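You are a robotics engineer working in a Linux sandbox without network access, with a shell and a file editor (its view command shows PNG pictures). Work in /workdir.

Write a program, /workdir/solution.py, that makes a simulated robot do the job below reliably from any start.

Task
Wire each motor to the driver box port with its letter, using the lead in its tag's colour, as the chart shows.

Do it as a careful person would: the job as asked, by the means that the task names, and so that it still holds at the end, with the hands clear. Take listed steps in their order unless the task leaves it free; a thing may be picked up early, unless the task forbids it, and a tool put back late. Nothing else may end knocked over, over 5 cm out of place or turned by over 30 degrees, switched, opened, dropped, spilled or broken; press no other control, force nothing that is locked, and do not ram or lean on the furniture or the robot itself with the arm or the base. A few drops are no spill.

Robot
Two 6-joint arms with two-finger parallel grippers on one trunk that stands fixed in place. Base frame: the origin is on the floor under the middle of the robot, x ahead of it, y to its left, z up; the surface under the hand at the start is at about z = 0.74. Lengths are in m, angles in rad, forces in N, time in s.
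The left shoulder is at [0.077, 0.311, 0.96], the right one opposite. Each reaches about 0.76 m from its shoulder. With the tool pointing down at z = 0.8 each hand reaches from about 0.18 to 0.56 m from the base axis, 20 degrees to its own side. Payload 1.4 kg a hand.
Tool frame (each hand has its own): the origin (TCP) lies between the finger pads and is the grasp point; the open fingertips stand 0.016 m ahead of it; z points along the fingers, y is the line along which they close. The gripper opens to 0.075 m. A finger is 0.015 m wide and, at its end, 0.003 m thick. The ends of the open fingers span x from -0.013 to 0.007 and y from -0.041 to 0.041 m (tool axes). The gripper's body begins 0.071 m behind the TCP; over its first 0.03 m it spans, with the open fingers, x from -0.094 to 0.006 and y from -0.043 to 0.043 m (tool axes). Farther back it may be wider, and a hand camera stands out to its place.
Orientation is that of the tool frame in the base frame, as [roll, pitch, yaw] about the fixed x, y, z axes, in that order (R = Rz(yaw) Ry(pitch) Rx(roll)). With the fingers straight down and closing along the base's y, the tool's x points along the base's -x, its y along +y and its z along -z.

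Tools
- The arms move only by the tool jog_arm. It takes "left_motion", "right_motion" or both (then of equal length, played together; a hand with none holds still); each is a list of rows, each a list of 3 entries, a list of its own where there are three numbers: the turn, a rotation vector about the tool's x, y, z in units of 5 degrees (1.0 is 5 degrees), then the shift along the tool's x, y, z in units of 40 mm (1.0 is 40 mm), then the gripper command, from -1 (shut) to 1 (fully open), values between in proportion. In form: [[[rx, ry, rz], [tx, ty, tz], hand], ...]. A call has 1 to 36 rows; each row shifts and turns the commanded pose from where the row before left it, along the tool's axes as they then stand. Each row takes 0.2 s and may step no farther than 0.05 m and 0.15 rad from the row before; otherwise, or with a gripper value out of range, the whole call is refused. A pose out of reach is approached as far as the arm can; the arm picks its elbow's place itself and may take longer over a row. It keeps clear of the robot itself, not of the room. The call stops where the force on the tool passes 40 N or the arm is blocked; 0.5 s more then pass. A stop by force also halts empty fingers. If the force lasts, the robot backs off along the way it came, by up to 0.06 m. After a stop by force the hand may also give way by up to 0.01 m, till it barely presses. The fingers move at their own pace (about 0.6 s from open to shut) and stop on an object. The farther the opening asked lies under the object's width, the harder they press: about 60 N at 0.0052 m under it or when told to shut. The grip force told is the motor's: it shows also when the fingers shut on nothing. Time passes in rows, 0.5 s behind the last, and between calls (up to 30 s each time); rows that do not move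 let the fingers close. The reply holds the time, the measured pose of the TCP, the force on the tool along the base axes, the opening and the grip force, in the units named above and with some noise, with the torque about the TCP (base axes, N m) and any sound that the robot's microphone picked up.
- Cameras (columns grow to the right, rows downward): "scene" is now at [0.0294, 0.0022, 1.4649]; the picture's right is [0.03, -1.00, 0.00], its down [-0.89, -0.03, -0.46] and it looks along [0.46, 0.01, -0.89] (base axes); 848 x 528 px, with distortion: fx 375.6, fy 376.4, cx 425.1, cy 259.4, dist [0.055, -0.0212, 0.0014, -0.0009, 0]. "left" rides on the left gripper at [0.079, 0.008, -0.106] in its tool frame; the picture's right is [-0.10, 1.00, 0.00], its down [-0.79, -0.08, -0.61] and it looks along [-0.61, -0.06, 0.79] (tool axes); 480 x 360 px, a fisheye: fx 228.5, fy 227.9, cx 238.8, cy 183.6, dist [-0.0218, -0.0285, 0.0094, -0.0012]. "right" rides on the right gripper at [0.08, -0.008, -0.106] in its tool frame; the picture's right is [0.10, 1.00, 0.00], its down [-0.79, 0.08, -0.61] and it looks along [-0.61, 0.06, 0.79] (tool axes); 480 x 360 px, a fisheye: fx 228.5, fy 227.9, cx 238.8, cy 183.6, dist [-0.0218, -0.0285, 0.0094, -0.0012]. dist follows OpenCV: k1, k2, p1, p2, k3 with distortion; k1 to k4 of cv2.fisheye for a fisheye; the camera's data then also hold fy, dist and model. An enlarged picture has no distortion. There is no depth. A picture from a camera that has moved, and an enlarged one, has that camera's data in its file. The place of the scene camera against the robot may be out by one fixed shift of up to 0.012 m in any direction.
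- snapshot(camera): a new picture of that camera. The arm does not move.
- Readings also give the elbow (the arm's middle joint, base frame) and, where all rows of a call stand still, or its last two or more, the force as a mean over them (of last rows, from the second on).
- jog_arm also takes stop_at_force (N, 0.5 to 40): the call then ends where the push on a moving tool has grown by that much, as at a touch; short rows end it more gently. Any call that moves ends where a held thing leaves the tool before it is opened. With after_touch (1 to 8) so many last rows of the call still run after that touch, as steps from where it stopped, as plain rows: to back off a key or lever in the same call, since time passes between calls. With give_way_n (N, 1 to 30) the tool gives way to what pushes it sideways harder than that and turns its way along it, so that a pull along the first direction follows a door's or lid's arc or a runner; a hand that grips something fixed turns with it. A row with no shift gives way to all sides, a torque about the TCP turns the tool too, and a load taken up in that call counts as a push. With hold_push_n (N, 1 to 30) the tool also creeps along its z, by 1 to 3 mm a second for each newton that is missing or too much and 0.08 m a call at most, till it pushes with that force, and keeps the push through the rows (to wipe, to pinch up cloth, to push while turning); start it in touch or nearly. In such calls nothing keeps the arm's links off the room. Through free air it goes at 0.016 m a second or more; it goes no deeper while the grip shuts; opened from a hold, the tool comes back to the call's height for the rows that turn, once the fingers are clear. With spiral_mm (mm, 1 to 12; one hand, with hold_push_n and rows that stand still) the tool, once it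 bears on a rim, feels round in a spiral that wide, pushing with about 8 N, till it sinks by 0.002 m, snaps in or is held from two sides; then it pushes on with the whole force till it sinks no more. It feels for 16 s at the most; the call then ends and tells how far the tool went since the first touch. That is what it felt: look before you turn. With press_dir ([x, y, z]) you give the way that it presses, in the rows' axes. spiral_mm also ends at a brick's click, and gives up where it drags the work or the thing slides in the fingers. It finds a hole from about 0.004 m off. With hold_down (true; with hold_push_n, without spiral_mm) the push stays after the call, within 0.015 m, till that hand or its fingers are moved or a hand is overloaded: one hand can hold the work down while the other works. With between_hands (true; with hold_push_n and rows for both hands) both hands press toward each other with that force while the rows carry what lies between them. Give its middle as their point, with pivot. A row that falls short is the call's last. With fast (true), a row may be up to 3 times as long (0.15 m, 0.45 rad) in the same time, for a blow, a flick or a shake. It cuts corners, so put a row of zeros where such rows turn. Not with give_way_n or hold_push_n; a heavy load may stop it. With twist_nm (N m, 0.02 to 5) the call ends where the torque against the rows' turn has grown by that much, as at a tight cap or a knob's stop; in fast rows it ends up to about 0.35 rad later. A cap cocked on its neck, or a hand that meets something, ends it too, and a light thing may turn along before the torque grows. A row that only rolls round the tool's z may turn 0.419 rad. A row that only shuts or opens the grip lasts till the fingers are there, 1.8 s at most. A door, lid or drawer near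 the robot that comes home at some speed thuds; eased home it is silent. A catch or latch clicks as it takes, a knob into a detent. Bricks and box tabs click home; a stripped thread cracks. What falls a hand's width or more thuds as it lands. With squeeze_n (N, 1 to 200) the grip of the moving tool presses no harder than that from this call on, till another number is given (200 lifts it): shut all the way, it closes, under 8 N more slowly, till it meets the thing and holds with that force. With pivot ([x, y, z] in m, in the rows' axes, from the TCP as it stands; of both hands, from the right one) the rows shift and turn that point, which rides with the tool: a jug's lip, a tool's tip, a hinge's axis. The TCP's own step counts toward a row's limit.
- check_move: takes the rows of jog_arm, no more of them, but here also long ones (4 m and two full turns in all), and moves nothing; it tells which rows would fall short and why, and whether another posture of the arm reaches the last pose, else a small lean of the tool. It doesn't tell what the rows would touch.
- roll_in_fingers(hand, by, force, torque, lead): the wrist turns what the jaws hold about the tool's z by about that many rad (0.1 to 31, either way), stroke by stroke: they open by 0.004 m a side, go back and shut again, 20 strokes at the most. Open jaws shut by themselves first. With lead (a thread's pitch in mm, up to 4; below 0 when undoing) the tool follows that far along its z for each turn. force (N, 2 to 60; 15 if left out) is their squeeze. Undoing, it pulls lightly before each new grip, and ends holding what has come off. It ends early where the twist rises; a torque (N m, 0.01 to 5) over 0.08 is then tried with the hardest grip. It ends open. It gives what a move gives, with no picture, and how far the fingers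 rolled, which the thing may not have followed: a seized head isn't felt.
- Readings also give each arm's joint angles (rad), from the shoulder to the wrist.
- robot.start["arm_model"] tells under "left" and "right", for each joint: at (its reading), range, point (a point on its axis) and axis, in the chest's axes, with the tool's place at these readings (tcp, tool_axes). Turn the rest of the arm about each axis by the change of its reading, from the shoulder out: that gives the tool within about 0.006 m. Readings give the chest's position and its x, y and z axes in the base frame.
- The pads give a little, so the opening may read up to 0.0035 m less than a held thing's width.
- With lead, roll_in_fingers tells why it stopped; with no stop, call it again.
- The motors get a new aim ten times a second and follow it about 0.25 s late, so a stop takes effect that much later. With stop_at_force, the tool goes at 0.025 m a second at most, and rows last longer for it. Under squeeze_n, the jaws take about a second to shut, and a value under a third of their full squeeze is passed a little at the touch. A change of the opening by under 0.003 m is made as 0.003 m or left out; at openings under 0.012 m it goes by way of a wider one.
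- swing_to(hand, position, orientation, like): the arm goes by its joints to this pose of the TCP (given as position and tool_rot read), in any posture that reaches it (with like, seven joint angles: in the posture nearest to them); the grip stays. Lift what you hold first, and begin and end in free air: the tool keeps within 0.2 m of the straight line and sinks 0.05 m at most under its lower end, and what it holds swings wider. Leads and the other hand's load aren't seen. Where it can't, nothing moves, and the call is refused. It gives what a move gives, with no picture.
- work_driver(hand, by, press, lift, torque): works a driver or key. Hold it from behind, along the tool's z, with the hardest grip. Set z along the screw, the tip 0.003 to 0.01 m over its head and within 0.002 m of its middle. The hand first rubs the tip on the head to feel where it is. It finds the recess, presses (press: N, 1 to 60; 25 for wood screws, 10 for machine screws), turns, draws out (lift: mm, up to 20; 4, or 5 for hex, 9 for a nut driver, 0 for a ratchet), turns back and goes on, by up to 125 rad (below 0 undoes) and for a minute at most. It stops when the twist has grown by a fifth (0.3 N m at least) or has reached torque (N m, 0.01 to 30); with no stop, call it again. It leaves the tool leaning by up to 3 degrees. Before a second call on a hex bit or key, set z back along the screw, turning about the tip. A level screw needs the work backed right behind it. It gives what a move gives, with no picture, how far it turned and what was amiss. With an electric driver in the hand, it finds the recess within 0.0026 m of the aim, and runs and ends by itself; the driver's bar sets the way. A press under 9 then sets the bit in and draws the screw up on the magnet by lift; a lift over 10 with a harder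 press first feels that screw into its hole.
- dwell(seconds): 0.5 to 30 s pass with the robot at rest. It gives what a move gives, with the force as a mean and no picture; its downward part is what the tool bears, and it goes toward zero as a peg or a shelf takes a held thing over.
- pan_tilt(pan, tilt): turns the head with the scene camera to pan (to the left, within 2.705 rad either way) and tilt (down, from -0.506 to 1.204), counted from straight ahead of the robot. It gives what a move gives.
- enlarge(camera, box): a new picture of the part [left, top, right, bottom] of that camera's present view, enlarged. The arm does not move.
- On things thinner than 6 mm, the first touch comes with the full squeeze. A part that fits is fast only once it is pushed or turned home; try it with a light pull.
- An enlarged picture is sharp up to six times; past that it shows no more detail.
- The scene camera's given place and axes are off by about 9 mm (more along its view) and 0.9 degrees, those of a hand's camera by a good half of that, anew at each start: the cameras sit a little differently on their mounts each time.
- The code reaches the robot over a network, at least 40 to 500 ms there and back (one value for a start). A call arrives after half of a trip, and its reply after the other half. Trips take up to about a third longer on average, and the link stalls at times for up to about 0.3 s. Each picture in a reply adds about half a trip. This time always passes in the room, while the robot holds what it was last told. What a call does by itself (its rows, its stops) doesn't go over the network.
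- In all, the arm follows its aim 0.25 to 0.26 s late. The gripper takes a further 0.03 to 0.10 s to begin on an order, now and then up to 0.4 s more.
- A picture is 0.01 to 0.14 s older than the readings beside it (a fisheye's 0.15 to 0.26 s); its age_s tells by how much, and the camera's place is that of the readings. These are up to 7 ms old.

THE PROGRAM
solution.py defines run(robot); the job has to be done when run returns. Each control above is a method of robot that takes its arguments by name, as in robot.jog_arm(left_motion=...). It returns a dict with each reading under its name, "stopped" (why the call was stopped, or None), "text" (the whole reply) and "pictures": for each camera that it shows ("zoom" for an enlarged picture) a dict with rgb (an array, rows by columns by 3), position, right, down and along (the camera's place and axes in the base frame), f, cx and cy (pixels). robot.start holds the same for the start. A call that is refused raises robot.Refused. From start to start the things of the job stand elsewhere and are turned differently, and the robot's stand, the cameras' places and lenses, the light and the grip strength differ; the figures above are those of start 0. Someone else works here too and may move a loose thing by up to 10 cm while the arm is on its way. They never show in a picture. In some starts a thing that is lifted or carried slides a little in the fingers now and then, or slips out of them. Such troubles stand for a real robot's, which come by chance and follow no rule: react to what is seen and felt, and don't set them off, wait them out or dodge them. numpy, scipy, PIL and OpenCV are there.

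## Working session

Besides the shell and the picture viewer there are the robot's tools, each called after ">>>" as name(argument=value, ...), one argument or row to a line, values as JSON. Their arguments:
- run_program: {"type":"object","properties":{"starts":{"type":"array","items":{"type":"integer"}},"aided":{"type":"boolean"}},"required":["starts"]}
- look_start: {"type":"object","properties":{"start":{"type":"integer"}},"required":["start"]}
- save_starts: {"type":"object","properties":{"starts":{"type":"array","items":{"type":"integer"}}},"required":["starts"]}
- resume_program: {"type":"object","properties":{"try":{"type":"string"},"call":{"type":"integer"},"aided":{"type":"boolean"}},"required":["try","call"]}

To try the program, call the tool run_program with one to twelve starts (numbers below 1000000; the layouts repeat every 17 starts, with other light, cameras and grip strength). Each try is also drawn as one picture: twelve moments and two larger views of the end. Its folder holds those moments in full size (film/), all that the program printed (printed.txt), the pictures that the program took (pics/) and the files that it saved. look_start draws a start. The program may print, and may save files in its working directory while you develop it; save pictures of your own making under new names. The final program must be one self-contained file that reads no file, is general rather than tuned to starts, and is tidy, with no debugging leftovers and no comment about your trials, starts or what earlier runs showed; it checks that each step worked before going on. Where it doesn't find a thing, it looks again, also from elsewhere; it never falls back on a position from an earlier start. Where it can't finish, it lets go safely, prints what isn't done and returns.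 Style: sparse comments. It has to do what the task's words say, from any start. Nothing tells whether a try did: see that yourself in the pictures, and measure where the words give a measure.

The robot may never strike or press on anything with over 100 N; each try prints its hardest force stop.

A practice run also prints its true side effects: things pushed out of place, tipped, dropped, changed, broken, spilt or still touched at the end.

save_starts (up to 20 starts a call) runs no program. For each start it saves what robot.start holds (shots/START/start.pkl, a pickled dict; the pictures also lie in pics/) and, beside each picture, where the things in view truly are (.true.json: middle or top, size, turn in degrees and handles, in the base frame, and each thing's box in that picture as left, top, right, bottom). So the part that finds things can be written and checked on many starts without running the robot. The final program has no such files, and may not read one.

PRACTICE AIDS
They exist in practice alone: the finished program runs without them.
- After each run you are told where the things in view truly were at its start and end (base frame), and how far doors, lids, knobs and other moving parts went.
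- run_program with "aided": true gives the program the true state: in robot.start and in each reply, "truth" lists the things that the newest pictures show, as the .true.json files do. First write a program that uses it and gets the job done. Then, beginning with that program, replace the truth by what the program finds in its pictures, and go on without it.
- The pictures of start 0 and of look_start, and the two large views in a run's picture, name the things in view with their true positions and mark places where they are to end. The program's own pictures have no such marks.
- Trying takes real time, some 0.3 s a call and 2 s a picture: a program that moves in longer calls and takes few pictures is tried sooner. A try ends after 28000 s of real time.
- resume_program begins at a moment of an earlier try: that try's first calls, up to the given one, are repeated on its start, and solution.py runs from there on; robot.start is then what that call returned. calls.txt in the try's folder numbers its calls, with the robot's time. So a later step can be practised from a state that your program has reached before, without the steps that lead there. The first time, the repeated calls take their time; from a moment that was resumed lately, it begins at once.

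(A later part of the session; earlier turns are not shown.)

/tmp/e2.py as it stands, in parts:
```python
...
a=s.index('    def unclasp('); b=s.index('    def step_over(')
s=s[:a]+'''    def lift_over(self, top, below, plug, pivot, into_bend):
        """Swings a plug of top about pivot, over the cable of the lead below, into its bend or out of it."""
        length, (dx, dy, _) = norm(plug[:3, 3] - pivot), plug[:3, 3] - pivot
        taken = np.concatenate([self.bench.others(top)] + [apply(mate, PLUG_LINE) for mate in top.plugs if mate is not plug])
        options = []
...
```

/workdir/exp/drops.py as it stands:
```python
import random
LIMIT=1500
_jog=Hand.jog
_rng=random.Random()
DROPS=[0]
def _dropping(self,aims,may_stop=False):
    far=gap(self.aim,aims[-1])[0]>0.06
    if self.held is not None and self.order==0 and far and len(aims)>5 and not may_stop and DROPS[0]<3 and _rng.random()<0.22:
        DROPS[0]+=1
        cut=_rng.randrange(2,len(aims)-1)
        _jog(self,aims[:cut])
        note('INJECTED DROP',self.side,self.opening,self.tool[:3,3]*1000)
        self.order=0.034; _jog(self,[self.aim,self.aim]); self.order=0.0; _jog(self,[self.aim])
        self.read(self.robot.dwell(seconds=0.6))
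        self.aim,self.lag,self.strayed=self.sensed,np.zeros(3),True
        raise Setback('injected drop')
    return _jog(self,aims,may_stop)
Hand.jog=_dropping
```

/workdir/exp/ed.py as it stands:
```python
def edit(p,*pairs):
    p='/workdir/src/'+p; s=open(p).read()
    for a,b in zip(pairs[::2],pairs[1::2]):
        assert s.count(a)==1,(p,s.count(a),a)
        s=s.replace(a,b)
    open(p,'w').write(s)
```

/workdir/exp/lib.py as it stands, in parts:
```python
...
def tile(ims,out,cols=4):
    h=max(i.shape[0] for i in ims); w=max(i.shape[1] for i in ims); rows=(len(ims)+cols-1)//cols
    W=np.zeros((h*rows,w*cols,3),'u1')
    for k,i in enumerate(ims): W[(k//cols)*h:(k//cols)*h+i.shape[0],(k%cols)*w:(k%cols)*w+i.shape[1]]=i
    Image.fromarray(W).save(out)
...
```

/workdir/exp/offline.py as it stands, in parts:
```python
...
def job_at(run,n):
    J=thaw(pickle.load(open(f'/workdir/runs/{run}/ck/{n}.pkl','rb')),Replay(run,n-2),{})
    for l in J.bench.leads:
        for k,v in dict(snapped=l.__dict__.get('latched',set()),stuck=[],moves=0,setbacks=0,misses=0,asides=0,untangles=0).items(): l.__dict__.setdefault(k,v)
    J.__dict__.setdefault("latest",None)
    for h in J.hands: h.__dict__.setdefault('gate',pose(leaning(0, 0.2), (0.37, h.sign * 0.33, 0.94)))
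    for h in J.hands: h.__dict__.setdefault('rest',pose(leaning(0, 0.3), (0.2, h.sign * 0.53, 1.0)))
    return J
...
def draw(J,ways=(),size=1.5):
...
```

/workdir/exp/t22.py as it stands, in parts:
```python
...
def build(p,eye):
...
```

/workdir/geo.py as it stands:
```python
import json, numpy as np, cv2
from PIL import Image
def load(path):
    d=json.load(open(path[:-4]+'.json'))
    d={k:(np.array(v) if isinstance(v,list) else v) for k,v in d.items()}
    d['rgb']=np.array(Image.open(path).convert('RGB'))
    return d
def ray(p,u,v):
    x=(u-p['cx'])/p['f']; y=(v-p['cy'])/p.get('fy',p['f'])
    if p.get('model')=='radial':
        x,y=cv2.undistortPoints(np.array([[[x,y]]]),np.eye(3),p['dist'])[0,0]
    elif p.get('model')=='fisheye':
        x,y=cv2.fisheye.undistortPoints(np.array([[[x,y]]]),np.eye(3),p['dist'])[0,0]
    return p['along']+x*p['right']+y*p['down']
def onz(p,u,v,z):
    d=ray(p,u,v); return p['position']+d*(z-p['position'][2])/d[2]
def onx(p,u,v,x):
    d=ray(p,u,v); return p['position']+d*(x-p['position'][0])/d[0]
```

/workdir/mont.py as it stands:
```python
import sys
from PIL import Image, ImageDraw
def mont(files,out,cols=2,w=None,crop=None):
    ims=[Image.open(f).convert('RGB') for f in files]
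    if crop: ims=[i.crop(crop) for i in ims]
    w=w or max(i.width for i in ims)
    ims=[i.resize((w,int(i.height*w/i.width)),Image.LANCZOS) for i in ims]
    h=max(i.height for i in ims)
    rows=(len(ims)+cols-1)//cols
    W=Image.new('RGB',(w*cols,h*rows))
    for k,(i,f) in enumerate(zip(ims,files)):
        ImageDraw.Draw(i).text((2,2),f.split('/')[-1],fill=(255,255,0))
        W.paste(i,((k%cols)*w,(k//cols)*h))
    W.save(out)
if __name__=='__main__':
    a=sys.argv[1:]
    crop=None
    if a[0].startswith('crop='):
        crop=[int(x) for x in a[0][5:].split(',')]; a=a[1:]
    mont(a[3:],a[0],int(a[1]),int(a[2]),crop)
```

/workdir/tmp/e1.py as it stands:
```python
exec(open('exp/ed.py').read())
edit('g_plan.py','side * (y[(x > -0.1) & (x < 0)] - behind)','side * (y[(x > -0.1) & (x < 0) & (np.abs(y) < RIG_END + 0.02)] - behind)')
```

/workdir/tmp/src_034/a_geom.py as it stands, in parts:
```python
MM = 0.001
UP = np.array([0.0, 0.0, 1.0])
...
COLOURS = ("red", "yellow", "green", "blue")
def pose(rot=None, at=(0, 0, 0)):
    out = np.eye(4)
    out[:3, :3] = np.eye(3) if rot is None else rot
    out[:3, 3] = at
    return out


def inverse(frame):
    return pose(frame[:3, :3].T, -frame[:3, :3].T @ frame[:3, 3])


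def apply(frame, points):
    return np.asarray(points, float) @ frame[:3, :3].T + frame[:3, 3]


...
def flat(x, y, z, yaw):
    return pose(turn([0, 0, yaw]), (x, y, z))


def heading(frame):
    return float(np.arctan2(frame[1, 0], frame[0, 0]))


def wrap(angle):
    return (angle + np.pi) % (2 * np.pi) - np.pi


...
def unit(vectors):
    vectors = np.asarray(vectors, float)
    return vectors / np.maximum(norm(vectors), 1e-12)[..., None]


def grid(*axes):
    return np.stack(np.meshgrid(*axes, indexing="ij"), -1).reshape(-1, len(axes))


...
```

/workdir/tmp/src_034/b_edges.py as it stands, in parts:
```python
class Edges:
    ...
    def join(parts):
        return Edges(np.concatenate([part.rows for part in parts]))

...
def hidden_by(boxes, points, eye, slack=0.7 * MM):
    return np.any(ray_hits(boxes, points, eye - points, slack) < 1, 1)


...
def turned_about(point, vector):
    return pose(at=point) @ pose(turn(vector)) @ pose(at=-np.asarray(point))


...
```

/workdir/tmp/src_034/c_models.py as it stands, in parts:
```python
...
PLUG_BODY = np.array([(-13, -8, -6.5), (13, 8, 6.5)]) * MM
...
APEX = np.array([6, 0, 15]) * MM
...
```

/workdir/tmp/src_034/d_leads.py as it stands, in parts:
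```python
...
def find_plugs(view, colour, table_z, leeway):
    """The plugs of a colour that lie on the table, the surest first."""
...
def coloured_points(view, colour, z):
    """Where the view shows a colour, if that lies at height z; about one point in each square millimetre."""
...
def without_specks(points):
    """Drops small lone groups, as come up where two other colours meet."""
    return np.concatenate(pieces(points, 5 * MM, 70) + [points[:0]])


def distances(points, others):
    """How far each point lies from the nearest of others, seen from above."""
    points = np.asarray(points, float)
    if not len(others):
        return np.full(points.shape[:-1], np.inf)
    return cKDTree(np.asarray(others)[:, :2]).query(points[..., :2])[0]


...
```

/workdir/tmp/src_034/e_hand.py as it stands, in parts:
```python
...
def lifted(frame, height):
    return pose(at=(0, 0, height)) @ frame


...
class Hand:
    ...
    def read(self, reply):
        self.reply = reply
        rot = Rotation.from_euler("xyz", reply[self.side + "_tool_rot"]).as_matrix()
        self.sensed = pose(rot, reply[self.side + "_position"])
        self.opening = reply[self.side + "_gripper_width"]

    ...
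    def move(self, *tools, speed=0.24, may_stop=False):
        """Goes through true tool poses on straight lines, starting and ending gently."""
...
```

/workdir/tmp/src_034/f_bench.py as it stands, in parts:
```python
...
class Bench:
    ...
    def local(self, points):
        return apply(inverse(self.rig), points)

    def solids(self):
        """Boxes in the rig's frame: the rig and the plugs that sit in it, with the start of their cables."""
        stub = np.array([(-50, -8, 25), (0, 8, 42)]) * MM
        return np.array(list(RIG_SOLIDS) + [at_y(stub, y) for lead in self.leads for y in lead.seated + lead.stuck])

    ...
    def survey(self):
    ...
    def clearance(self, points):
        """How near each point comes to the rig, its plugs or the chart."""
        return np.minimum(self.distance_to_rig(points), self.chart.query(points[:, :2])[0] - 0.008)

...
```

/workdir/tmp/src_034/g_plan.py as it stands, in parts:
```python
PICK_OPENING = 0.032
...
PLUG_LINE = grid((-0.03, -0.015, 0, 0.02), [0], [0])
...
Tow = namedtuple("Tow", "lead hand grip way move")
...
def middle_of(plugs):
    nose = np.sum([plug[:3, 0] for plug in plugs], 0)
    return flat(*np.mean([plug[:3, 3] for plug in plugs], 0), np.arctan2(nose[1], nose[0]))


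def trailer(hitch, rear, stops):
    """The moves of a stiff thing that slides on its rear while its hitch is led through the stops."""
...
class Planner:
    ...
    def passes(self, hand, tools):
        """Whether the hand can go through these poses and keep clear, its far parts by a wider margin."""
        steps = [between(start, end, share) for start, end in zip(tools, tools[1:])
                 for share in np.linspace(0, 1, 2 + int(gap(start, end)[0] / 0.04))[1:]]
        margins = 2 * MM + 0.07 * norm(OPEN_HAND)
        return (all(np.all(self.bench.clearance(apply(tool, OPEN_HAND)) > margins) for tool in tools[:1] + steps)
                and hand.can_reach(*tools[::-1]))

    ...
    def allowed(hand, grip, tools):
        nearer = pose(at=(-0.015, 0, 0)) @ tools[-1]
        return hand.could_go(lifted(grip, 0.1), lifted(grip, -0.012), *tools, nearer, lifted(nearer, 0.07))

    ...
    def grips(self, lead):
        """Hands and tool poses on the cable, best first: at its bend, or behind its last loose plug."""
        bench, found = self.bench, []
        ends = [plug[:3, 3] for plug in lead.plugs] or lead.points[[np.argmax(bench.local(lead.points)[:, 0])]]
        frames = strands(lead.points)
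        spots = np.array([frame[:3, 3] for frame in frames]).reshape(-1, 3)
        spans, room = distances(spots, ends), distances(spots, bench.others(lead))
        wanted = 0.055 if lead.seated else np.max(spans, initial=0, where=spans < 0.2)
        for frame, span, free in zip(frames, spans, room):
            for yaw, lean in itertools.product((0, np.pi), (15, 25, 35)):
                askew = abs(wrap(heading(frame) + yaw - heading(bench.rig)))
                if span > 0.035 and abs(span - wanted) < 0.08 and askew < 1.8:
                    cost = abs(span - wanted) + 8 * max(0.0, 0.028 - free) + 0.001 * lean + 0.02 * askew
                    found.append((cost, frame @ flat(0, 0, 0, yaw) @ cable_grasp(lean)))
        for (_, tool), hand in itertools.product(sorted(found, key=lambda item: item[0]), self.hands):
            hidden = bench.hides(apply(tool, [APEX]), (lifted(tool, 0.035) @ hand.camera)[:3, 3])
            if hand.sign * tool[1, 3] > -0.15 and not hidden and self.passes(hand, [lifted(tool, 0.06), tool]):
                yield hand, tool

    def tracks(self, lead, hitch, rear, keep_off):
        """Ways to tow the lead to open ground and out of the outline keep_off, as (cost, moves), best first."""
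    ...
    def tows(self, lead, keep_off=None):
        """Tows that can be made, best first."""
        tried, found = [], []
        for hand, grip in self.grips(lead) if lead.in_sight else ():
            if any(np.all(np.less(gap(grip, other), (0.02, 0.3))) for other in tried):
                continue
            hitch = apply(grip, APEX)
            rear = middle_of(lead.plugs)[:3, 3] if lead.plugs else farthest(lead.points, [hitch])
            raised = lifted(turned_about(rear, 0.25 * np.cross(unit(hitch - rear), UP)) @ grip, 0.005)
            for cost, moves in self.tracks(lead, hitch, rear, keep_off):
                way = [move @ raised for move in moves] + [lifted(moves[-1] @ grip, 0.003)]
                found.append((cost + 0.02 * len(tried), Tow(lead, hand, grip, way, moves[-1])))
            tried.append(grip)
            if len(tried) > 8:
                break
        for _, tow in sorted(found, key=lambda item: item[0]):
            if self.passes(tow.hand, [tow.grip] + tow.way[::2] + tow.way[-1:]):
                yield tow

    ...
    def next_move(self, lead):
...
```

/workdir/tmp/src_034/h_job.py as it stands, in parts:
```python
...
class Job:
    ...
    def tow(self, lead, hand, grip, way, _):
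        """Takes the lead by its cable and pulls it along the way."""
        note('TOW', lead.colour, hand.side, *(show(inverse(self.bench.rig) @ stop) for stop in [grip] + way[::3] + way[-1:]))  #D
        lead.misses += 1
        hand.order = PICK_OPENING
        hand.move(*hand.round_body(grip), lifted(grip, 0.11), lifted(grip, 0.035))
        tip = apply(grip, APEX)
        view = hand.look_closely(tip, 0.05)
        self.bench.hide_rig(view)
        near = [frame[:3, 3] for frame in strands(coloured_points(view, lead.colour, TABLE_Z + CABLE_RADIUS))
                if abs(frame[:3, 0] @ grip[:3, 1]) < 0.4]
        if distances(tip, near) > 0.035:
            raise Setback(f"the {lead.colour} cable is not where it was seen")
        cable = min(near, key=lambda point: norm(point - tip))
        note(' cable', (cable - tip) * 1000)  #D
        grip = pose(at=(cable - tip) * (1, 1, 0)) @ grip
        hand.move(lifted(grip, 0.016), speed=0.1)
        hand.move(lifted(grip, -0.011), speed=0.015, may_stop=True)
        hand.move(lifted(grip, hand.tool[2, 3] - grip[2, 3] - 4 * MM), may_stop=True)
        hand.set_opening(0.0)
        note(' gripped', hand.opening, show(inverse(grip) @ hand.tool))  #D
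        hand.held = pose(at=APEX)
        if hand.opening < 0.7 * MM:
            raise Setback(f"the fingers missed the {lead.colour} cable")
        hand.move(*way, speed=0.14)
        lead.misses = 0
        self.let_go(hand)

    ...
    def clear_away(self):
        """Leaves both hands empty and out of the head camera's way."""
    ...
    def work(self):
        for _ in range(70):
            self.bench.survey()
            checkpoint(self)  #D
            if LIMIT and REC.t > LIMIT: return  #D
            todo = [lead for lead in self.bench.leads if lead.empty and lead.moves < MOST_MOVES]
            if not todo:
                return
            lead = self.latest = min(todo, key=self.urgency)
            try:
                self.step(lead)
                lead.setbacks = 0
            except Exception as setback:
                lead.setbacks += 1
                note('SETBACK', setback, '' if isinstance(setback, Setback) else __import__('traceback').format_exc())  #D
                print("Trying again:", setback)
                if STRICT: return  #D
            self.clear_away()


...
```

```bash
cd /workdir && sed -n '232,300p' runs/038_start517/log.txt | cut -c1-170 | grep -v "offset\|wide rig\|^.*\] plug [rgb]" | head -52; ls runs/038_start517/p | awk -F_ '$1>=305 && $1<=375' | tr '\n' ' '
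```

```text
[296 312s]  plug 1.00 0.95 [ 0.8 -0.4 66.2] miss [-1.1 -0.3 16.3]
[299 314s]  plug 0.98 0.95 [ 0.9 -0.4 66. ] miss [-0.3  0.6 -0.6]
[302 317s]   held [-1.5 -0.1  1.1] [ 0.7 -0.  -0. ] 1.00 38 0.0149
[303 319s] INJECTED DROP left 0.0149 [401.2 210.  803.4]
[306 322s] SETBACK injected drop 
[314 332s] CHECKPOINT 314 
[314 332s] plug yellow [-85.8 225.    6.3] [-2.1  1.1 51.7] 0.98 0.99
[315 332s] CARRY yellow left 0.14200000000000002 [-85.8 225.    6.5] [ 0.   0.  51.7] [-85.8 225.   55. ] [ 0.   0.  51.7] [-80. 162.  55.] [0. 0. 0.] [-58. 142.  36.] [0
[317 337s]  seen [ 1.7 -0.5 -1.5] [ 0.3 -0.4  0.6] 1.00 0.96
[319 338s]  plug 1.00 0.94 [ 0.3 -0.3 51.9] miss [ 0.4 -0.7 17.1]
[324 342s]  plug 0.98 0.93 [ 0.9 -0.2 52.8] miss [ 2.6 -3.9  1.2]
[329 345s]  plug 0.98 0.90 [ 0.9 -0.2 52.8] miss [ 2.1 -3.5  0.7]
[330 346s]    SAYS ['stopped in row 1 (left hand): the force on the tool passed its limit at 40 N (the readings are from after the stop); the commanded pose is now the me
[333 348s]   held fit poor 0.42 5
[334 348s]   held [ -0.2  -1.3 -10.8] [  1.9 -28.9  -0.9] 0.15 9 0.0018
[334 348s] SETBACK the yellow plug is not in the fingers as it should be 
[342 358s] short red 0.22 [-2.1 -0.5 -0. ] [ 0.1 -2.5  2.6] 0.6881720430107527
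[342 358s] CHECKPOINT 342 
[342 358s] CARRY red left 0.22 [-17. 220.  36.] [0. 0. 0.]
[344 362s]  seen [ 5.1  0.3 -4.7] [-0.1 -6.2  0.6] 0.82 0.96
[346 364s]  plug 0.99 0.92 [ 0.7 -6.1  0.5] miss [ 1.3  0.4 17.7]
[348 365s]  plug 0.96 0.72 [ 0.7 -6.   0.8] miss [ 1.   0.5 -0.5]
[351 366s]  rig 0.75 83 moved at socket [0.2 0.2 0.1]
[352 368s]   touched [-0.1  0.9  0. ] TRUE [496. 220. 776.] -90.0 91
[353 372s]   pushed [ 1.1 -0.8  0.4] 11 None TRUE [497. 220. 776.] -90.0 91 False
[354 373s]   pulled [ 0.1 -0.5 -0.4]
[355 378s]   pushed [ 1.1  0.5 -0.3] 15 None TRUE [497. 220. 776.] -90.0 90 False
[356 379s]   pulled [ 0.3 -0.5 -0.2]
[357 384s]   pushed [ 0.9 -0.3  0.3] 19 None TRUE [497. 220. 776.] -90.0 91 False
[358 385s]   pulled [ 0.  -0.5 -0.7]
[359 390s]   pushed [1.6 1.5 0.2] 23 None TRUE [497. 220. 776.] -90.0 91 False
[360 391s]   pulled [ 0.4 -0.2 -0.3]
[362 395s]   pulled [-0.8 -0.7 -0.5]
[364 400s]   pulled [-3.1 -0.6 -0.5]
[371 411s] CHECKPOINT 371 
[371 411s] plug yellow [-68.6 234.3   6.4] [-1.1  1.3 54.3] 0.99 0.99
[373 411s] TOW yellow left [-108.   186.8   16. ] [ 180.    15.  -136.5] [-134.2  188.8   35.9] [-178.4    0.8 -151.8] [-197.5  185.8   19. ] [ 180.    15.  -170.4] [-197
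[375 417s]  cable [0.8 1.5 2. ]
[379 422s]  gripped 0.0029 [-0.6 -0.1 -1.5] [ 0.4 -0.1  0.2]
[380 425s]    SAYS ['heard: pop']
[385 430s] CHECKPOINT 385 
[385 430s] plug yellow [-167.7  230.9    6.3] [-0.3  0.2 82.5] 0.93 0.98
[386 430s] CARRY yellow left None [-167.7  230.9    6.5] [ 0.   0.  82.5] [-167.7  230.9   55. ] [ 0.   0.  82.5] [-80. 142.  55.] [0. 0. 0.] [-80. 142.  23.] [0. 0. 0.] 
[388 436s]  seen [ 3.8 -0.4  1.2] [ 0.1 -1.4  0.6] 1.00 0.96
[390 438s]  plug 1.00 0.95 [ 0.3 -1.4 82.9] miss [ 0.7  1.  17.2]
[392 439s]  plug 1.00 0.94 [ 0.4 -1.6 82.9] miss [-0.2 -0.9  0.8]
[395 441s]   held [-1.5 -0.3  2.8] [ -0.9 -15.1   0.1] 1.00 40 0.015
[402 452s] CHECKPOINT 402 
[402 452s] plug yellow [-78.6 155.2   6.3] [ 2.8  1.8 10.7] 0.98 0.99
[403 452s] CARRY yellow left 0.14200000000000002 [-78.6 155.2   6.5] [ 0.   0.  10.7] [-78.6 155.2  55. ] [ 0.   0.  10.7] [-58. 142.  36.] [0. 0. 0.]
[405 456s]  seen [ 0.9 -1.3  1.4] [-0.2  1.7 -0.1] 1.00 0.98
[407 458s]  plug 1.00 0.94 [ 0.1  1.9 10.7] miss [-1.4 -0.9 16.6]
0313_scene.jpg 0314_scene.jpg 0317_left.jpg 0319_left.jpg 0324_left.jpg 0329_left.jpg 0333_left.jpg 0334_left.jpg 0341_scene.jpg 0342_scene.jpg 0344_left.jpg 0346_left.jpg 0348_left.jpg 0350_left.jpg 0351_left.jpg 0370_scene.jpg 0371_scene.jpg 0375_left.jpg 
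```

```bash
cd /workdir && P=runs/038_start517/p; ls $P | awk -F_ '$1>=400 && $1<=490' | tr '\n' ' '; python3 mont.py tmp/a.png 4 400 $P/0313_scene.jpg $P/0324_left.jpg $P/0329_left.jpg $P/0333_left.jpg $P/0370_scene.jpg $P/0384_scene.jpg $P/0401_scene.jpg $P/0455_scene.jpg; grep -n "^\[4[0-9][0-9] " runs/038_start517/log.txt | cut -c1-190 | grep -v "offset\|wide rig\|^.*\] plug [rgb]\| rig " | sed -n '5,40p'
```

```text
0401_scene.jpg 0402_scene.jpg 0405_left.jpg 0407_left.jpg 0412_left.jpg 0417_left.jpg 0422_left.jpg 0428_scene.jpg 0429_scene.jpg 0432_left.jpg 0434_left.jpg 0439_left.jpg 0444_left.jpg 0449_left.jpg 0455_scene.jpg 0456_scene.jpg 0460_left.jpg 0469_scene.jpg 0470_scene.jpg 0473_left.jpg 0475_left.jpg 0477_left.jpg 0480_left.jpg 0482_left.jpg 0483_left.jpg 0486_left.jpg 0489_left.jpg 285:[407 458s]  plug 1.00 0.94 [ 0.1  1.9 10.7] miss [-1.4 -0.9 16.6]
286:[412 461s]  plug 0.95 0.93 [ 0.1  2.1 11.5] miss [ 6.1 -2.9 11. ]
287:[417 465s]  plug 0.95 0.92 [ 0.4  2.4 11.4] miss [ 6.4 -2.7 11.5]
288:[422 468s]  plug 0.95 0.92 [ 0.4  2.1 11.5] miss [ 6.7 -2.8 11.5]
289:[426 471s] SETBACK the fingers do not get around the yellow plug 
290:[429 475s] CHECKPOINT 429 
291:[429 475s] plug yellow [-74.4 155.1   6.3] [ 2.8  1.6 11.4] 0.99 0.98
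292:[430 475s] CARRY yellow left 0.14200000000000002 [-74.4 155.1   6.5] [ 0.   0.  11.4] [-74.4 155.1  55. ] [ 0.   0.  11.4] [-58. 142.  36.] [0. 0. 0.]
293:[432 479s]  seen [ 0.5 -1.6  1.3] [-0.2  1.7 -0.1] 1.00 0.98
294:[434 480s]  plug 1.00 0.95 [-0.3  2.  11. ] miss [-2.5 -1.  16.9]
295:[439 484s]  plug 0.93 0.92 [-0.   2.2 11.5] miss [ 6.2 -3.7 11.2]
296:[444 488s]  plug 0.93 0.91 [-0.1  2.  11.8] miss [ 6.2 -3.7 11.6]
297:[449 491s]  plug 0.98 0.94 [ 0.5  2.2 11.5] miss [ 6.2 -3.6 11.8]
298:[453 494s] SETBACK the fingers do not get around the yellow plug 
299:[456 498s] CHECKPOINT 456 
300:[456 498s] plug yellow [-70.6 155.2   6.3] [ 2.8  1.7 11.8] 1.00 0.98
301:[458 498s] TOW yellow left [-52.9  58.   16.1] [ 180.    25.  -174.9] [-76.2  55.1  45.2] [-164.2   25.6  178.4] [-99.9  41.3  19.1] [180.   25.  159.6]
302:[460 504s]  cable [ 1.8 -4.5  2. ]
303:[464 510s]  gripped 0.0039 [-2.4 -2.4 -2.6] [ 0.3 -0.5 -0.1]
304:[465 512s]    SAYS ['heard: pop']
305:[470 518s] CHECKPOINT 470 
306:[470 518s] plug yellow [-61.3  33.6   6.3] [  1.3   0.9 -11.7] 0.82 0.97
307:[470 518s] plug yellow [-70.6 154.4   6.3] [ 2.1  1.  13.4] 0.99 0.99
308:[471 518s] CARRY yellow left 0.057 [-61.3  33.6   6.5] [  0.    0.  -11.7] [-61.3  33.6  55. ] [  0.    0.  -11.7] [-58.  57.  36.] [0. 0. 0.]
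309:[473 524s]  seen [ 0.3 -3.   2.1] [-0.4 -0.2 -0.4] 1.00 0.97
310:[475 526s]  plug 1.00 0.92 [ -0.3   0.2 -12.2] miss [ 1.4 -1.7 21.9]
311:[477 527s]  plug 0.93 0.91 [  0.   -0.1 -12.4] miss [ 0.7 -1.5  0.3]
312:[480 530s]   held [-1.5 -0.1  0.7] [ 1.   0.5 -0. ] 1.00 36 0.0149
316:[483 531s]   held [-2.6 -0.1  0.3] [0.1 3.4 0.1] 0.94 16 0.0149
317:[483 531s]   place [-48.9  -8.3   0.7] [-1.5  3.  -1.8] TRUE [449.  48. 777.] -92.0 90
320:[486 534s]   held [-0.3 -0.3 -0.1] [3.  2.7 0. ] 0.90 19 0.0149
321:[486 534s]   place [-26.2   0.1  -4.9] [ 3.7  1.8 -1.3] TRUE [470.  57. 771.] -91.0 91
322:[487 535s]   near [-20.9  -1.7  -5.1] [-20.9  -1.1  -4.3] [ 1.1  2.9 -1.8] TRUE [475.  56. 772.] -92.0 90
325:[489 536s]   near [-20.1  -1.7  -4.8] [-20.1  -1.2  -3.9] [ 0.8  3.1 -1.7] TRUE [476.  56. 772.] -91.0 90
328:[491 537s]   near [-18.3  -0.4  -4.1] [-18.3   0.   -3.2] [ 0.7  3.  -1.5] TRUE [478.  57. 773.] -91.0 89
331:[493 538s]   near [-16.3  -0.9  -2. ] [-16.2  -0.5  -1.1] [ 0.7  3.1 -1.4] TRUE [480.  56. 775.] -91.0 89
```

View /workdir/tmp/a.png

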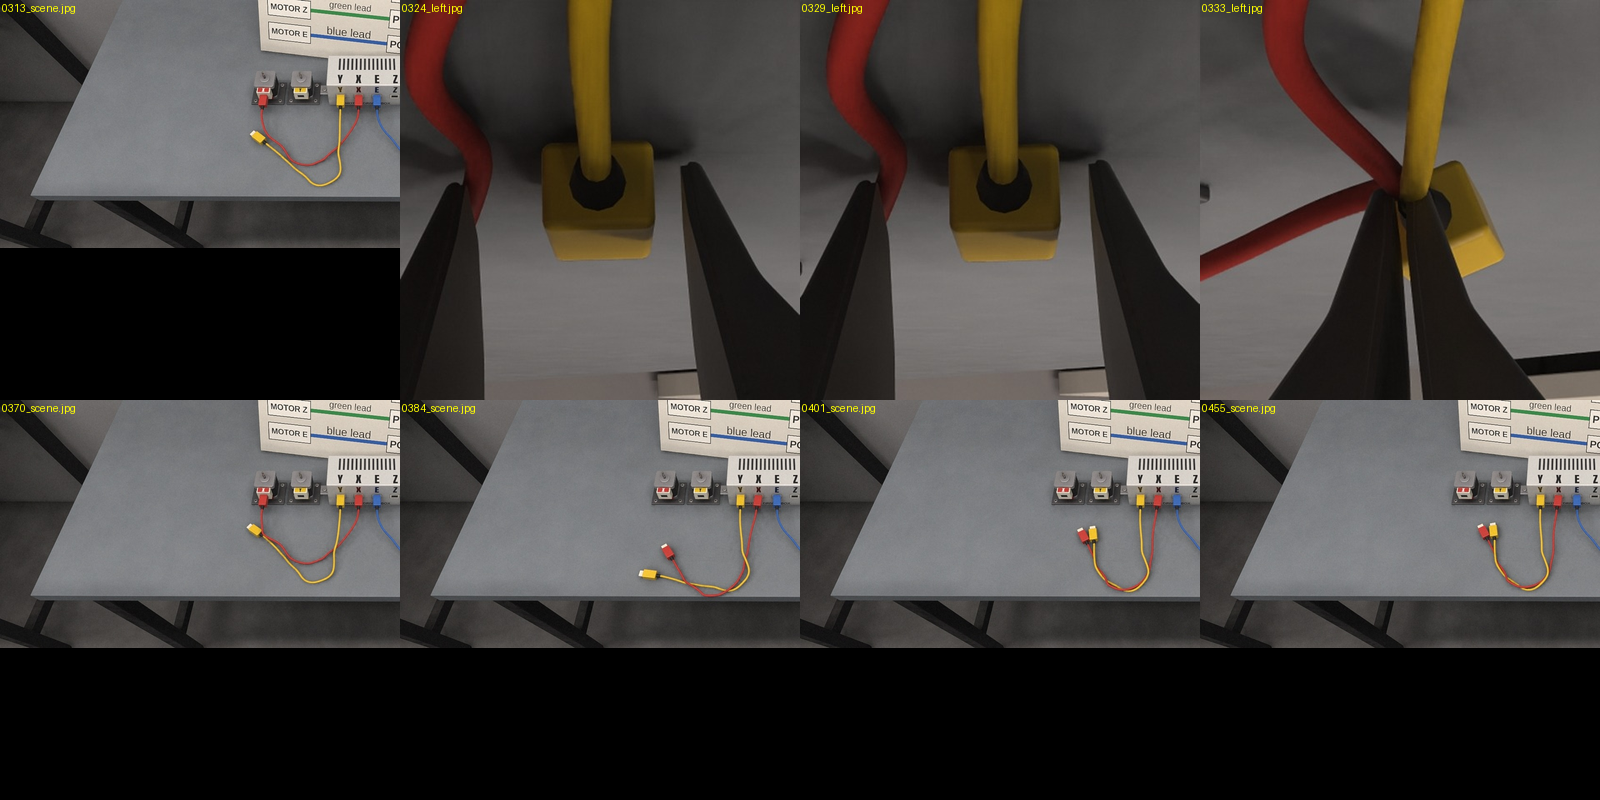

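```bash
cd /workdir && P=runs/038_start517/p; grep -n "^\[\(49[0-9]\|5[0-4][0-9]\) " runs/038_start517/log.txt | cut -c1-150 | grep -v "offset\|wide rig\|^.*\] plug [rgb]\| rig " | sed 's/\[[^]]*\] \[[^]]*\] TRUE/TRUE/' | head -40; ls $P | awk -F_ '$1>=490 && $1<=520' | tr '\n' ' '
```

```text
328:[491 537s]   near [-18.3  -0.4  -4.1] TRUE [478.  57. 773.] -91.0 89
331:[493 538s]   near [-16.3  -0.9  -2. ] TRUE [480.  56. 775.] -91.0 89
334:[495 539s]   near [-15.7  -1.1  -1.7] TRUE [480.  56. 776.] -91.0 89
337:[497 540s]   near [-15.5  -0.9  -1.9] TRUE [480.  57. 776.] -91.0 89
340:[499 541s]   near [-15.4  -1.   -1.3] TRUE [480.  56. 776.] -91.0 89
343:[501 542s]   near [-14.7  -1.5  -0.6] TRUE [481.  56. 777.] -91.0 89
344:[502 543s]   touched [-12.3  -2.1  -2.1] TRUE [483.  55. 776.] -92.0 89
348:[505 545s]   held [-1.4 -0.1  0.7] [ 1.1  0.5 -0. ] 1.00 35 0.0149
349:[505 545s]   place TRUE [454.  61. 774.] -90.0 92
352:[508 547s]   held [-1.9 -0.1  0.6] [ 4.5  1.1 -0. ] 1.00 26 0.0149
353:[508 547s]   place TRUE [474.  54. 775.] -90.0 91
354:[509 548s]   near [-19.8  -1.7  -1.9] TRUE [477.  55. 773.] -90.0 90
357:[511 549s]   near [-18.6  -0.7  -2.5] TRUE [479.  56. 774.] -90.0 90
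360:[513 550s]   near [-16.7  -1.6  -3.3] TRUE [481.  55. 773.] -91.0 89
363:[515 551s]   near [-16.   -1.2  -2.9] TRUE [481.  56. 774.] -91.0 88
366:[517 552s]   near [-16.   -0.6  -3.2] TRUE [481.  57. 773.] -91.0 88
369:[519 553s]   near [-15.6  -0.8  -2.2] TRUE [482.  56. 774.] -91.0 88
372:[521 554s]   near [-15.6  -0.9  -2.2] TRUE [482.  56. 774.] -91.0 88
375:[523 554s]   near [-15.1  -1.2  -1.7] TRUE [482.  56. 775.] -91.0 88
376:[524 556s]   touched [-12.9  -1.9  -4.1] TRUE [484.  55. 773.] -91.0 87
380:[527 557s]   held [-2.  -0.1  0.8] [ 1.4  0.6 -0. ] 1.00 34 0.0149
381:[527 557s]   place TRUE [458.  60. 774.] -89.0 90
384:[530 560s]   held [-1.  -0.1  0.4] [ 3.6  0.9 -0.1] 1.00 24 0.0149
385:[530 560s]   place TRUE [474.  53. 776.] -90.0 90
386:[531 561s]   near [-18.4  -1.9  -1.5] TRUE [478.  55. 775.] -90.0 90
389:[533 562s]   near [-18.   -1.   -2.1] TRUE [478.  56. 775.] -90.0 90
392:[535 562s]   near [-16.1  -0.7  -2.2] TRUE [480.  56. 775.] -90.0 89
395:[537 563s]   near [-15.1  -1.1  -2.6] TRUE [481.  56. 775.] -90.0 89
398:[539 564s]   near [-14.1  -1.4  -3.4] TRUE [482.  56. 774.] -91.0 88
401:[541 565s]   near [-14.   -1.1  -3.4] TRUE [482.  56. 774.] -91.0 88
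404:[543 566s]   near [-14.1  -1.   -3.2] TRUE [482.  56. 775.] -91.0 88
407:[545 567s]   near [-14.4  -0.8  -3.4] TRUE [482.  57. 775.] -91.0 88
408:[546 568s]   touched [-12.   -2.1  -3. ] TRUE [484.  55. 775.] -91.0 87
412:[549 570s]   held [-1.7 -0.1  0.8] [1.1 0.5 0. ] 1.00 36 0.0149
413:[549 570s]   place TRUE [458.  57. 778.] -89.0 91
0491_left.jpg 0493_left.jpg 0495_left.jpg 0497_left.jpg 0499_left.jpg 0501_left.jpg 0504_left.jpg 0505_left.jpg 0508_left.jpg 0511_left.jpg 0513_left.jpg 0515_left.jpg 0517_left.jpg 0519_left.jpg 
```

```bash
cd /workdir && cp tmp/final_034.py solution.py
cat exp/offline.py exp/t7.py; nproc; ls runs/033_start3*/ck | head -30 | tr '\n' ' '; ls shots | tr '\n' ' '
```

```text
# offline helpers: load a checkpointed job with its survey pictures
exec(open('/workdir/exp/lib.py').read())
def note(*a): print(*a)
def show(T): return '%s %s'%((T[:3,3]*1000).round(0),eul(T).round(0))
src=open('/workdir/exp/dbg.py').read()
exec(src[src.index('def thaw'):src.index('def checkpoint')])
def picture(run,n,R=None):
    R=R or replies(run); x=[x for x in R if x[0]==n][0]
    (k,p),=x[3]['cams'].items(); p=dict(p); p['rgb']=cv2.imread(glob.glob(f'/workdir/runs/{run}/p/{n:04d}_*')[0])[...,::-1]; return p
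class Replay:
    def __init__(self,run,n): self.run,self.n,self.R=run,n,replies(run)
    Refused=KeyError
    def check_move(self,**k): return {'text':'every row is in reach'}
    def enlarge(self,camera,box): self.n+=1; return {'pictures':{'zoom':picture(self.run,self.n,self.R)}}
    def snapshot(self,camera): self.n+=1; return {'pictures':{camera:picture(self.run,self.n,self.R)}}
def job_at(run,n):
    J=thaw(pickle.load(open(f'/workdir/runs/{run}/ck/{n}.pkl','rb')),Replay(run,n-2),{})
    for l in J.bench.leads:
        for k,v in dict(snapped=l.__dict__.get('latched',set()),stuck=[],moves=0,setbacks=0,misses=0,asides=0,untangles=0).items(): l.__dict__.setdefault(k,v)
    J.__dict__.setdefault("latest",None)
    for h in J.hands: h.__dict__.setdefault('gate',pose(leaning(0, 0.2), (0.37, h.sign * 0.33, 0.94)))
    for h in J.hands: h.__dict__.setdefault('rest',pose(leaning(0, 0.3), (0.2, h.sign * 0.53, 1.0)))
    return J
RGB={'red':(220,0,0),'yellow':(200,170,0),'green':(0,160,0),'blue':(0,60,230)}
def draw(J,ways=(),size=1.5):
    b=J.bench; im=np.full((int(620/size),int(1320/size),3),255,'u1')
    def P(p): x,y,_=b.local(p); return (int((0.66-y)*1000/size),int((0.32-x)*1000/size))
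    for p in b.chart.data: cv2.circle(im,P(np.r_[p,0.74]),1,(200,200,200))
    for s in b.solids(): cv2.rectangle(im,P(apply(b.rig,s[0])),P(apply(b.rig,s[1])),(0,0,0))
    cv2.line(im,P(apply(b.rig,(-.22,-1,0))),P(apply(b.rig,(-.22,1,0))),(150,150,150))
    for l in b.leads:
        for p in l.points: cv2.circle(im,P(p),0,RGB[l.colour])
        for T in l.plugs: cv2.arrowedLine(im,P(apply(T,(-.02,0,0))),P(apply(T,(.03,0,0))),(0,0,0))
    for way in ways:
        cv2.polylines(im,[np.array([P(T[:3,3]) for T in way])],False,(255,0,255))
        for T in way: cv2.line(im,P(T[:3,3]),P(apply(T,(-.02,0,0))),(0,180,180))
    return im
exec(open('/workdir/exp/offline.py').read())
# usage: t7.py run:ck[:colour] ... -> what the planner would do (pale: predicted lead after a tow)
note=lambda *a:None
ims=[]
for a in sys.argv[1:]:
    run,n,*col=a.split(':'); J=job_at(run,int(n)); J.bench.survey(); ways=[]; after=[]
    todo=[l for l in J.bench.leads if l.empty]; R=inverse(J.bench.rig)
    f=lambda T:'(%d,%d,%d)'%(*(R@T)[:2,3]*1000,np.degrees(heading(R@T)))
    for l in J.bench.leads: l.asides=min(l.asides,int(__import__("os").environ.get("AS",9)))
    for l in ([l for l in todo if l.colour in col] if col else [min(todo,key=J.urgency)]):
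        t=time.time(); m=J.planner.next_move(l)
        if isinstance(m,Tow): s='TOW %s %s %s>%s'%(m.lead.colour,m.hand.side,f(m.grip),f(m.way[-1])); ways.append([m.grip]+m.way); after.append((m.lead.colour,apply(m.move,m.lead.points)))
        elif m: s='CARRY %s %s lean %d %s %s>%s'%(m.lead.colour,m.hand.side,round(np.degrees(np.arcsin(m.grasp[0,2]))),m.socket,f(m.plug),f((m.way or [m.plug])[-1])); ways.append([m.plug]+m.way)
        else: s='none'
        print(a[4:],l.colour,len(l.plugs),s,'%.1fs'%(time.time()-t))
    im=draw(J,ways,size=2.2)
    for c,pts in after:
        for x,y,_ in J.bench.local(pts[::6]): cv2.circle(im,(int((0.66-y)*1000/2.2),int((0.32-x)*1000/2.2)),0,tuple(int(255-(255-v)*0.6) for v in RGB[c]))
    cv2.putText(im,a[4:],(3,35),0,0.45,(0,0,0)); ims.append(im[20:262])
tile(ims,'tmp/a.png',2)
2
runs/033_start342/ck: 115.pkl 132.pkl 166.pkl 17.pkl 200.pkl 247.pkl 287.pkl 31.pkl 319.pkl 357.pkl 394.pkl 51.pkl 79.pkl  runs/033_start343/ck: 113.pkl 145.pkl 16.pkl 181.pkl 213.pkl 253.pkl 289.pkl 30.pkl 321.pkl 355.pkl 47.pkl 81.pkl 95.pkl  0 1 10 11 12 13 14 15 16 17008 2 3 4 421 424 5 5116 6 7 8 9 
```

```bash
cd /workdir && cat exp/lib.py | head -30; cat > exp/cover.py <<'E'
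exec(open('/workdir/exp/offline.py').read())
# usage: cover.py first last -> planner on synthetic layouts, until each lead is taken by a plug
import os
note=lambda *a:None
RUNS=['032_start306','032_start307','033_start342','033_start343','033_start344','032_start311','032_start312','033_start347','033_start348','032_start315','032_start316','033_start351','033_start352','032_start319','032_start320','032_start321','032_start322']
def first(run): return min(int(f[:-4]) for f in os.listdir(f'/workdir/runs/{run}/ck'))
J0=job_at(RUNS[0],first(RUNS[0])); J0.bench.survey(); L=[l for l in J0.bench.leads if l.colour=='yellow'][0]; J0.bench.find_plugs(L)
M=middle_of(L.plugs)@pose(at=(-0.1,0,-PLUG_BODY[1,2])); PTS=apply(inverse(M),L.points); PLUGS=[inverse(M)@p for p in L.plugs]
def layout(seed):
    r=np.random.default_rng(seed); run=RUNS[seed%17]; J=job_at(run,first(run)); b=J.bench
    for l in b.leads:
        side=1 if l.colour in('yellow','blue') else -1; inner=l.colour in('red','blue')
        while True:
            x,y=(r.uniform(-.1,.135),r.uniform(.245,.385)) if inner else (r.uniform(-.2,.03),r.uniform(.35,.505))
            T=b.rig@flat(x,side*y,0,np.radians(r.uniform(-40,40))); p=apply(T,PTS)
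            if b.clearance(p).min()>0.012: break
        l.all,l.true=p,[T@q for q in PLUGS]; l.changes_side=None
    return J
def see(J):
    b=J.bench; eye=b.local(b.lens.eye)
    for l in b.leads:
        l.points=l.all[~hidden_by(b.solids(),b.local(l.all),eye,-1.5*MM)] if len(l.all) else l.all; l.plugs=[]
    def find(l): l.plugs=[p for p in l.true if not hidden_by(b.solids(),b.local(p[None,:3,3]),eye,-1.5*MM)[0]]
    b.find_plugs=find
def story(seed,ims=None):
    J=layout(seed); b=J.bench; out=[]; R=inverse(b.rig); bad=False
    near=min(distances(l.all,o.all).min() for l,o in itertools.combinations(b.leads,2))
    for c in ('red','blue','yellow','green'):
        l=[l for l in b.leads if l.colour==c][0]
        for k in range(9):
            see(J); m=J.planner.next_move(l)
            if ims is not None and not(isinstance(m,Carry) and k==0):
                im=draw(J,[[m.grip]+m.way] if isinstance(m,Tow) else [[m.plug]+m.way] if m else [],size=2.2); cv2.putText(im,f'{seed} {c} {k}',(3,35),0,0.45,(0,0,0)); ims.append(im[20:262])
            if m is None: out.append(c[0]+':NONE'); bad=True; break
            if isinstance(m,Carry): out.append(m.lead.colour[0].upper()); break
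            out.append(m.lead.colour[0]); m.lead.all=apply(m.move,m.lead.all); m.lead.true=[m.move@p for p in m.lead.true]
        else: out.append('LOOP'); bad=True
        l.all,l.true=np.zeros((0,3)),[]
        if all(not len(x.all) for x in b.leads[1:]+b.leads[:1]): break
        l.all=apply(b.rig,grid(np.arange(-0.16,-0.03,0.002),[l.motor,l.port],[0.002])); l.seated=[l.motor,l.port] if c in('yellow','green','red','blue') else []
        if c=='red': l.seated=[l.port]; l.all=apply(b.rig,grid(np.arange(-0.16,-0.03,0.002),[0.07,l.port],[0.002]))
    return bad,'%d near %d %s'%(seed,near*1000,' '.join(out))
if sys.argv[1]=='show':
    ims=[]
    for s in sys.argv[2:]: print(story(int(s),ims)[1])
    tile(ims[:12],'tmp/a.png',2)
else:
    for s in range(int(sys.argv[1]),int(sys.argv[2])):
        t=time.time()
        try: bad,text=story(s)
        except Exception as e: bad,text=True,f'{s} '+__import__('traceback').format_exc()[-300:]
        print('BAD' if bad else 'ok ',text,'%.0fs'%(time.time()-t),flush=True)
E
export OMP_NUM_THREADS=1; timeout 300 python3 exp/cover.py 0 6
```

```text
import sys; sys.path.insert(0,'/workdir')
import geo, pickle, glob, time, json
for f in sorted(glob.glob('/workdir/src/*.py')): exec(compile(open(f).read(),f,'exec'))
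from PIL import Image
np.set_printoptions(precision=4,suppress=True,linewidth=200)
def overlay(view,model,frame,gain=1.3,scale=1):
    im=cv2.resize(np.clip(view.rgb*gain+view.blocked[...,None]*[0,0,40],0,255).astype('u1'),None,fx=scale,fy=scale,interpolation=cv2.INTER_CUBIC)
    for e,l in model(apply(inverse(frame),view.eye)):
        if not len(e.rows): continue
        t=Trace(view,frame,e,l)
        if not len(t.points): continue
        off,st,step=t.search(1)
        for p,o,s,k in zip(t.pixels,off,st,step): cv2.circle(im,tuple(np.round(((p+0.5)*scale-0.5)*16).astype(int)),18,(0,255,255) if abs(o/k)<1.5 and s>7 else (255,0,255),-1,cv2.LINE_AA,4)
    return im
def tile(ims,out,cols=4):
    h=max(i.shape[0] for i in ims); w=max(i.shape[1] for i in ims); rows=(len(ims)+cols-1)//cols
    W=np.zeros((h*rows,w*cols,3),'u1')
    for k,i in enumerate(ims): W[(k//cols)*h:(k//cols)*h+i.shape[0],(k%cols)*w:(k%cols)*w+i.shape[1]]=i
    Image.fromarray(W).save(out)
def eul(T): return np.degrees(Rotation.from_matrix(T[:3,:3]).as_euler('xyz')).round(2)
def replies(run):
    out=[]
    with open(f'/workdir/runs/{run}/replies.pkl','rb') as f:
        while True:
            try: out.append(pickle.load(f))
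            except EOFError: return out
def sensed_of(r,side): return pose(Rotation.from_euler('xyz',r[side+'_tool_rot']).as_matrix(),r[side+'_position'])
def plot(series,size=(320,260),lines=False,title=''):
    im=np.full((size[1],size[0],3),255,'u1'); xs=np.concatenate([s[0] for s in series]); ys=np.concatenate([s[1] for s in series])
    lo=np.array([xs.min(),ys.min()]); hi=np.array([xs.max(),ys.max()])+1e-9
ok  0 near 10 R B Y G 4s
ok  1 near 0 g R y B Y G 12s
ok  2 near 1 R y B Y G 6s
ok  3 near 0 g r r R b B Y G 17s
ok  4 near 0 R y B Y G 8s
ok  5 near 11 g R y B Y G 12s
```

```bash
cd /workdir && export OMP_NUM_THREADS=1 OPENBLAS_NUM_THREADS=1; (timeout 560 python3 exp/cover.py 0 100 > tmp/cov_a.txt 2>&1 &) ; timeout 560 python3 exp/cover.py 100 200 > tmp/cov_b.txt 2>&1; cat tmp/cov_?.txt | wc -l; cat tmp/cov_?.txt | awk '$4>5' | wc -l; grep -h BAD tmp/cov_?.txt
```

```text
119
36
```

```bash
cd /workdir
python3 - <<'E'
exec(open('exp/ed.py').read())
edit('g_plan.py',
'''        spans, room = distances(spots, ends), distances(spots, bench.others(lead))
''','''        spans, room = distances(spots, ends), distances(spots, bench.others(lead))
        plugged = [point for other in bench.leads if other is not lead and other.seated for point in other.points]
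        room[distances(spots, plugged) < 0.015] = -1
''',
'''                if span > 0.035 and abs(span - wanted) < 0.08 and askew < 1.8:
''','''                if span > 0.035 and abs(span - wanted) < 0.08 and askew < 1.8 and free >= 0:
''',
'''            for cost, moves in self.tracks(lead, hitch, rear, keep_off):
''','''            handicap = 0.02 * len(tried) + 15 * max(0.0, 0.016 - distances(hitch, self.bench.others(lead)))
            for cost, moves in self.tracks(lead, hitch, rear, keep_off):
''',
'''(cost + 0.02 * len(tried), Tow(''','''(cost + handicap, Tow(''')
edit('h_job.py',
'''        grip = pose(at=(cable - tip) * (1, 1, 0)) @ grip
''','''        grip = pose(at=(cable - tip) * (1, 1, 0)) @ grip
        others = [without_specks(coloured_points(view, colour, cable[2])) for colour in COLOURS if colour != lead.colour]
        hand.order = float(np.clip(2 * distances(cable, np.concatenate(others)) - 0.01, 0.016, PICK_OPENING))
''')
E
cat > exp/scramble.py <<'E'
LIMIT=1700
_work=Job.work
def _random_tow(job,lead,other,rng):
    P,b=job.planner,job.bench; b.find_plugs(lead)
    if len(lead.plugs)<2: return None
    side=np.sign(np.median(b.local(lead.points)[:,1])); ends=np.array([p[:3,3] for p in lead.plugs]); rear=ends.mean(0)
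    grips=list(itertools.islice(P.grips(lead),30)); found=[]
    for _ in range(400 if grips else 0):
        hand,grip=grips[rng.integers(len(grips))]; hitch=apply(grip,APEX)
        a=rng.uniform(0,2*np.pi); d=np.array([np.cos(a),np.sin(a),0]); n=rng.uniform(0.05,0.2)
        if d@unit(hitch-rear)<-0.1: continue
        moves=trailer(hitch,rear,[hitch+n*d]); after=apply(moves[-1],lead.points[::5]); loc=b.local(after)
        yaw=abs(wrap(heading(moves[-1]@middle_of(lead.plugs))))
        trail=np.concatenate([apply(m@p,PLUG_LINE) for m in moves for p in lead.plugs])
        if loc[:,0].min()<-0.235 or (loc[:,1]*side).min()<0.2 or (loc[:,1]*side).max()>0.58 or yaw>0.85: continue
        if distances(trail,other.points).min()<0.009 or b.clearance(np.r_[trail,after]).min()<0.012: continue
        if np.sum(distances(after,other.points)<0.002)<3: continue
        raised=lifted(turned_about(rear,0.25*np.cross(unit(hitch-rear),UP))@grip,0.005)
        way=[m@raised for m in moves]+[lifted(moves[-1]@grip,0.003)]
        if P.passes(hand,[grip]+way[::2]+way[-1:]) and P.allowed(hand,grip,way): return Tow(lead,hand,grip,way,moves[-1])
def _scrambled(self):
    rng=np.random.default_rng(); by={l.colour:l for l in self.bench.leads}
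    for pair in (('red','green'),('blue','yellow')):
        self.bench.survey()
        for k in rng.permutation(2):
            tow=_random_tow(self,by[pair[k]],by[pair[1-k]],rng)
            if tow:
                note('SCRAMBLE',pair[k]); print('scrambled',pair[k])
                with suppress(Setback): self.tow(*tow)
                self.clear_away(); break
    for l in self.bench.leads: l.misses=0
    _work(self)
Job.work=_scrambled
E
awk 'length>120' src/*.py | grep -v "#D"; ./build.sh exp/scramble.py; export OMP_NUM_THREADS=1; cat > /tmp/t.py <<'E'
exec(open('/workdir/exp/offline.py').read())
import os
note=lambda *a:None
s=open('/workdir/exp/scramble.py').read(); exec(s[s.index('def _random_tow'):s.index('def _scrambled')])
RUNS=['032_start306','032_start307','033_start342','033_start343','033_start344','032_start311','032_start312','033_start347','033_start348','032_start315','032_start316','033_start351','033_start352','032_start319','032_start320','032_start321','032_start322']
rng=np.random.default_rng(0)
for i,run in enumerate(RUNS):
    J=job_at(run,min(int(f[:-4]) for f in os.listdir(f'/workdir/runs/{run}/ck'))); J.bench.survey(); by={l.colour:l for l in J.bench.leads}
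    print(i,[a for a,b in (('red','green'),('green','red'),('blue','yellow'),('yellow','blue')) if _random_tow(J,by[a],by[b],rng)],flush=True)
E
timeout 500 python3 /tmp/t.py
```

```text
        others = [without_specks(coloured_points(view, colour, cable[2])) for colour in COLOURS if colour != lead.colour]
0 ['red', 'blue']
1 ['red', 'blue']
2 ['red', 'blue', 'yellow']
3 ['red', 'blue']
4 ['red', 'blue']
5 ['red', 'blue']
6 ['red', 'green', 'blue']
7 ['red', 'blue']
8 ['red', 'green', 'blue']
9 ['red', 'blue']
10 ['red']
11 ['red', 'blue']
12 ['red', 'blue']
13 ['blue']
14 ['red', 'blue']
15 ['green', 'blue']
16 ['red', 'green', 'blue', 'yellow']
```

```bash
cd /workdir && python3 - <<'E'
exec(open('exp/ed.py').read())
edit('h_job.py',
'''        others = [without_specks(coloured_points(view, colour, cable[2])) for colour in COLOURS if colour != lead.colour]
        hand.order = float(np.clip(2 * distances(cable, np.concatenate(others)) - 0.01, 0.016, PICK_OPENING))
''','''        room = min(distances(cable, without_specks(coloured_points(view, colour, cable[2])))
                   for colour in COLOURS if colour != lead.colour)
        hand.order = float(np.clip(2 * room - 0.01, 0.016, PICK_OPENING))
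''')
E
awk 'length>120' src/*.py | grep -v "#D"; ./build.sh exp/scramble.py
```

```text
(no output)
```

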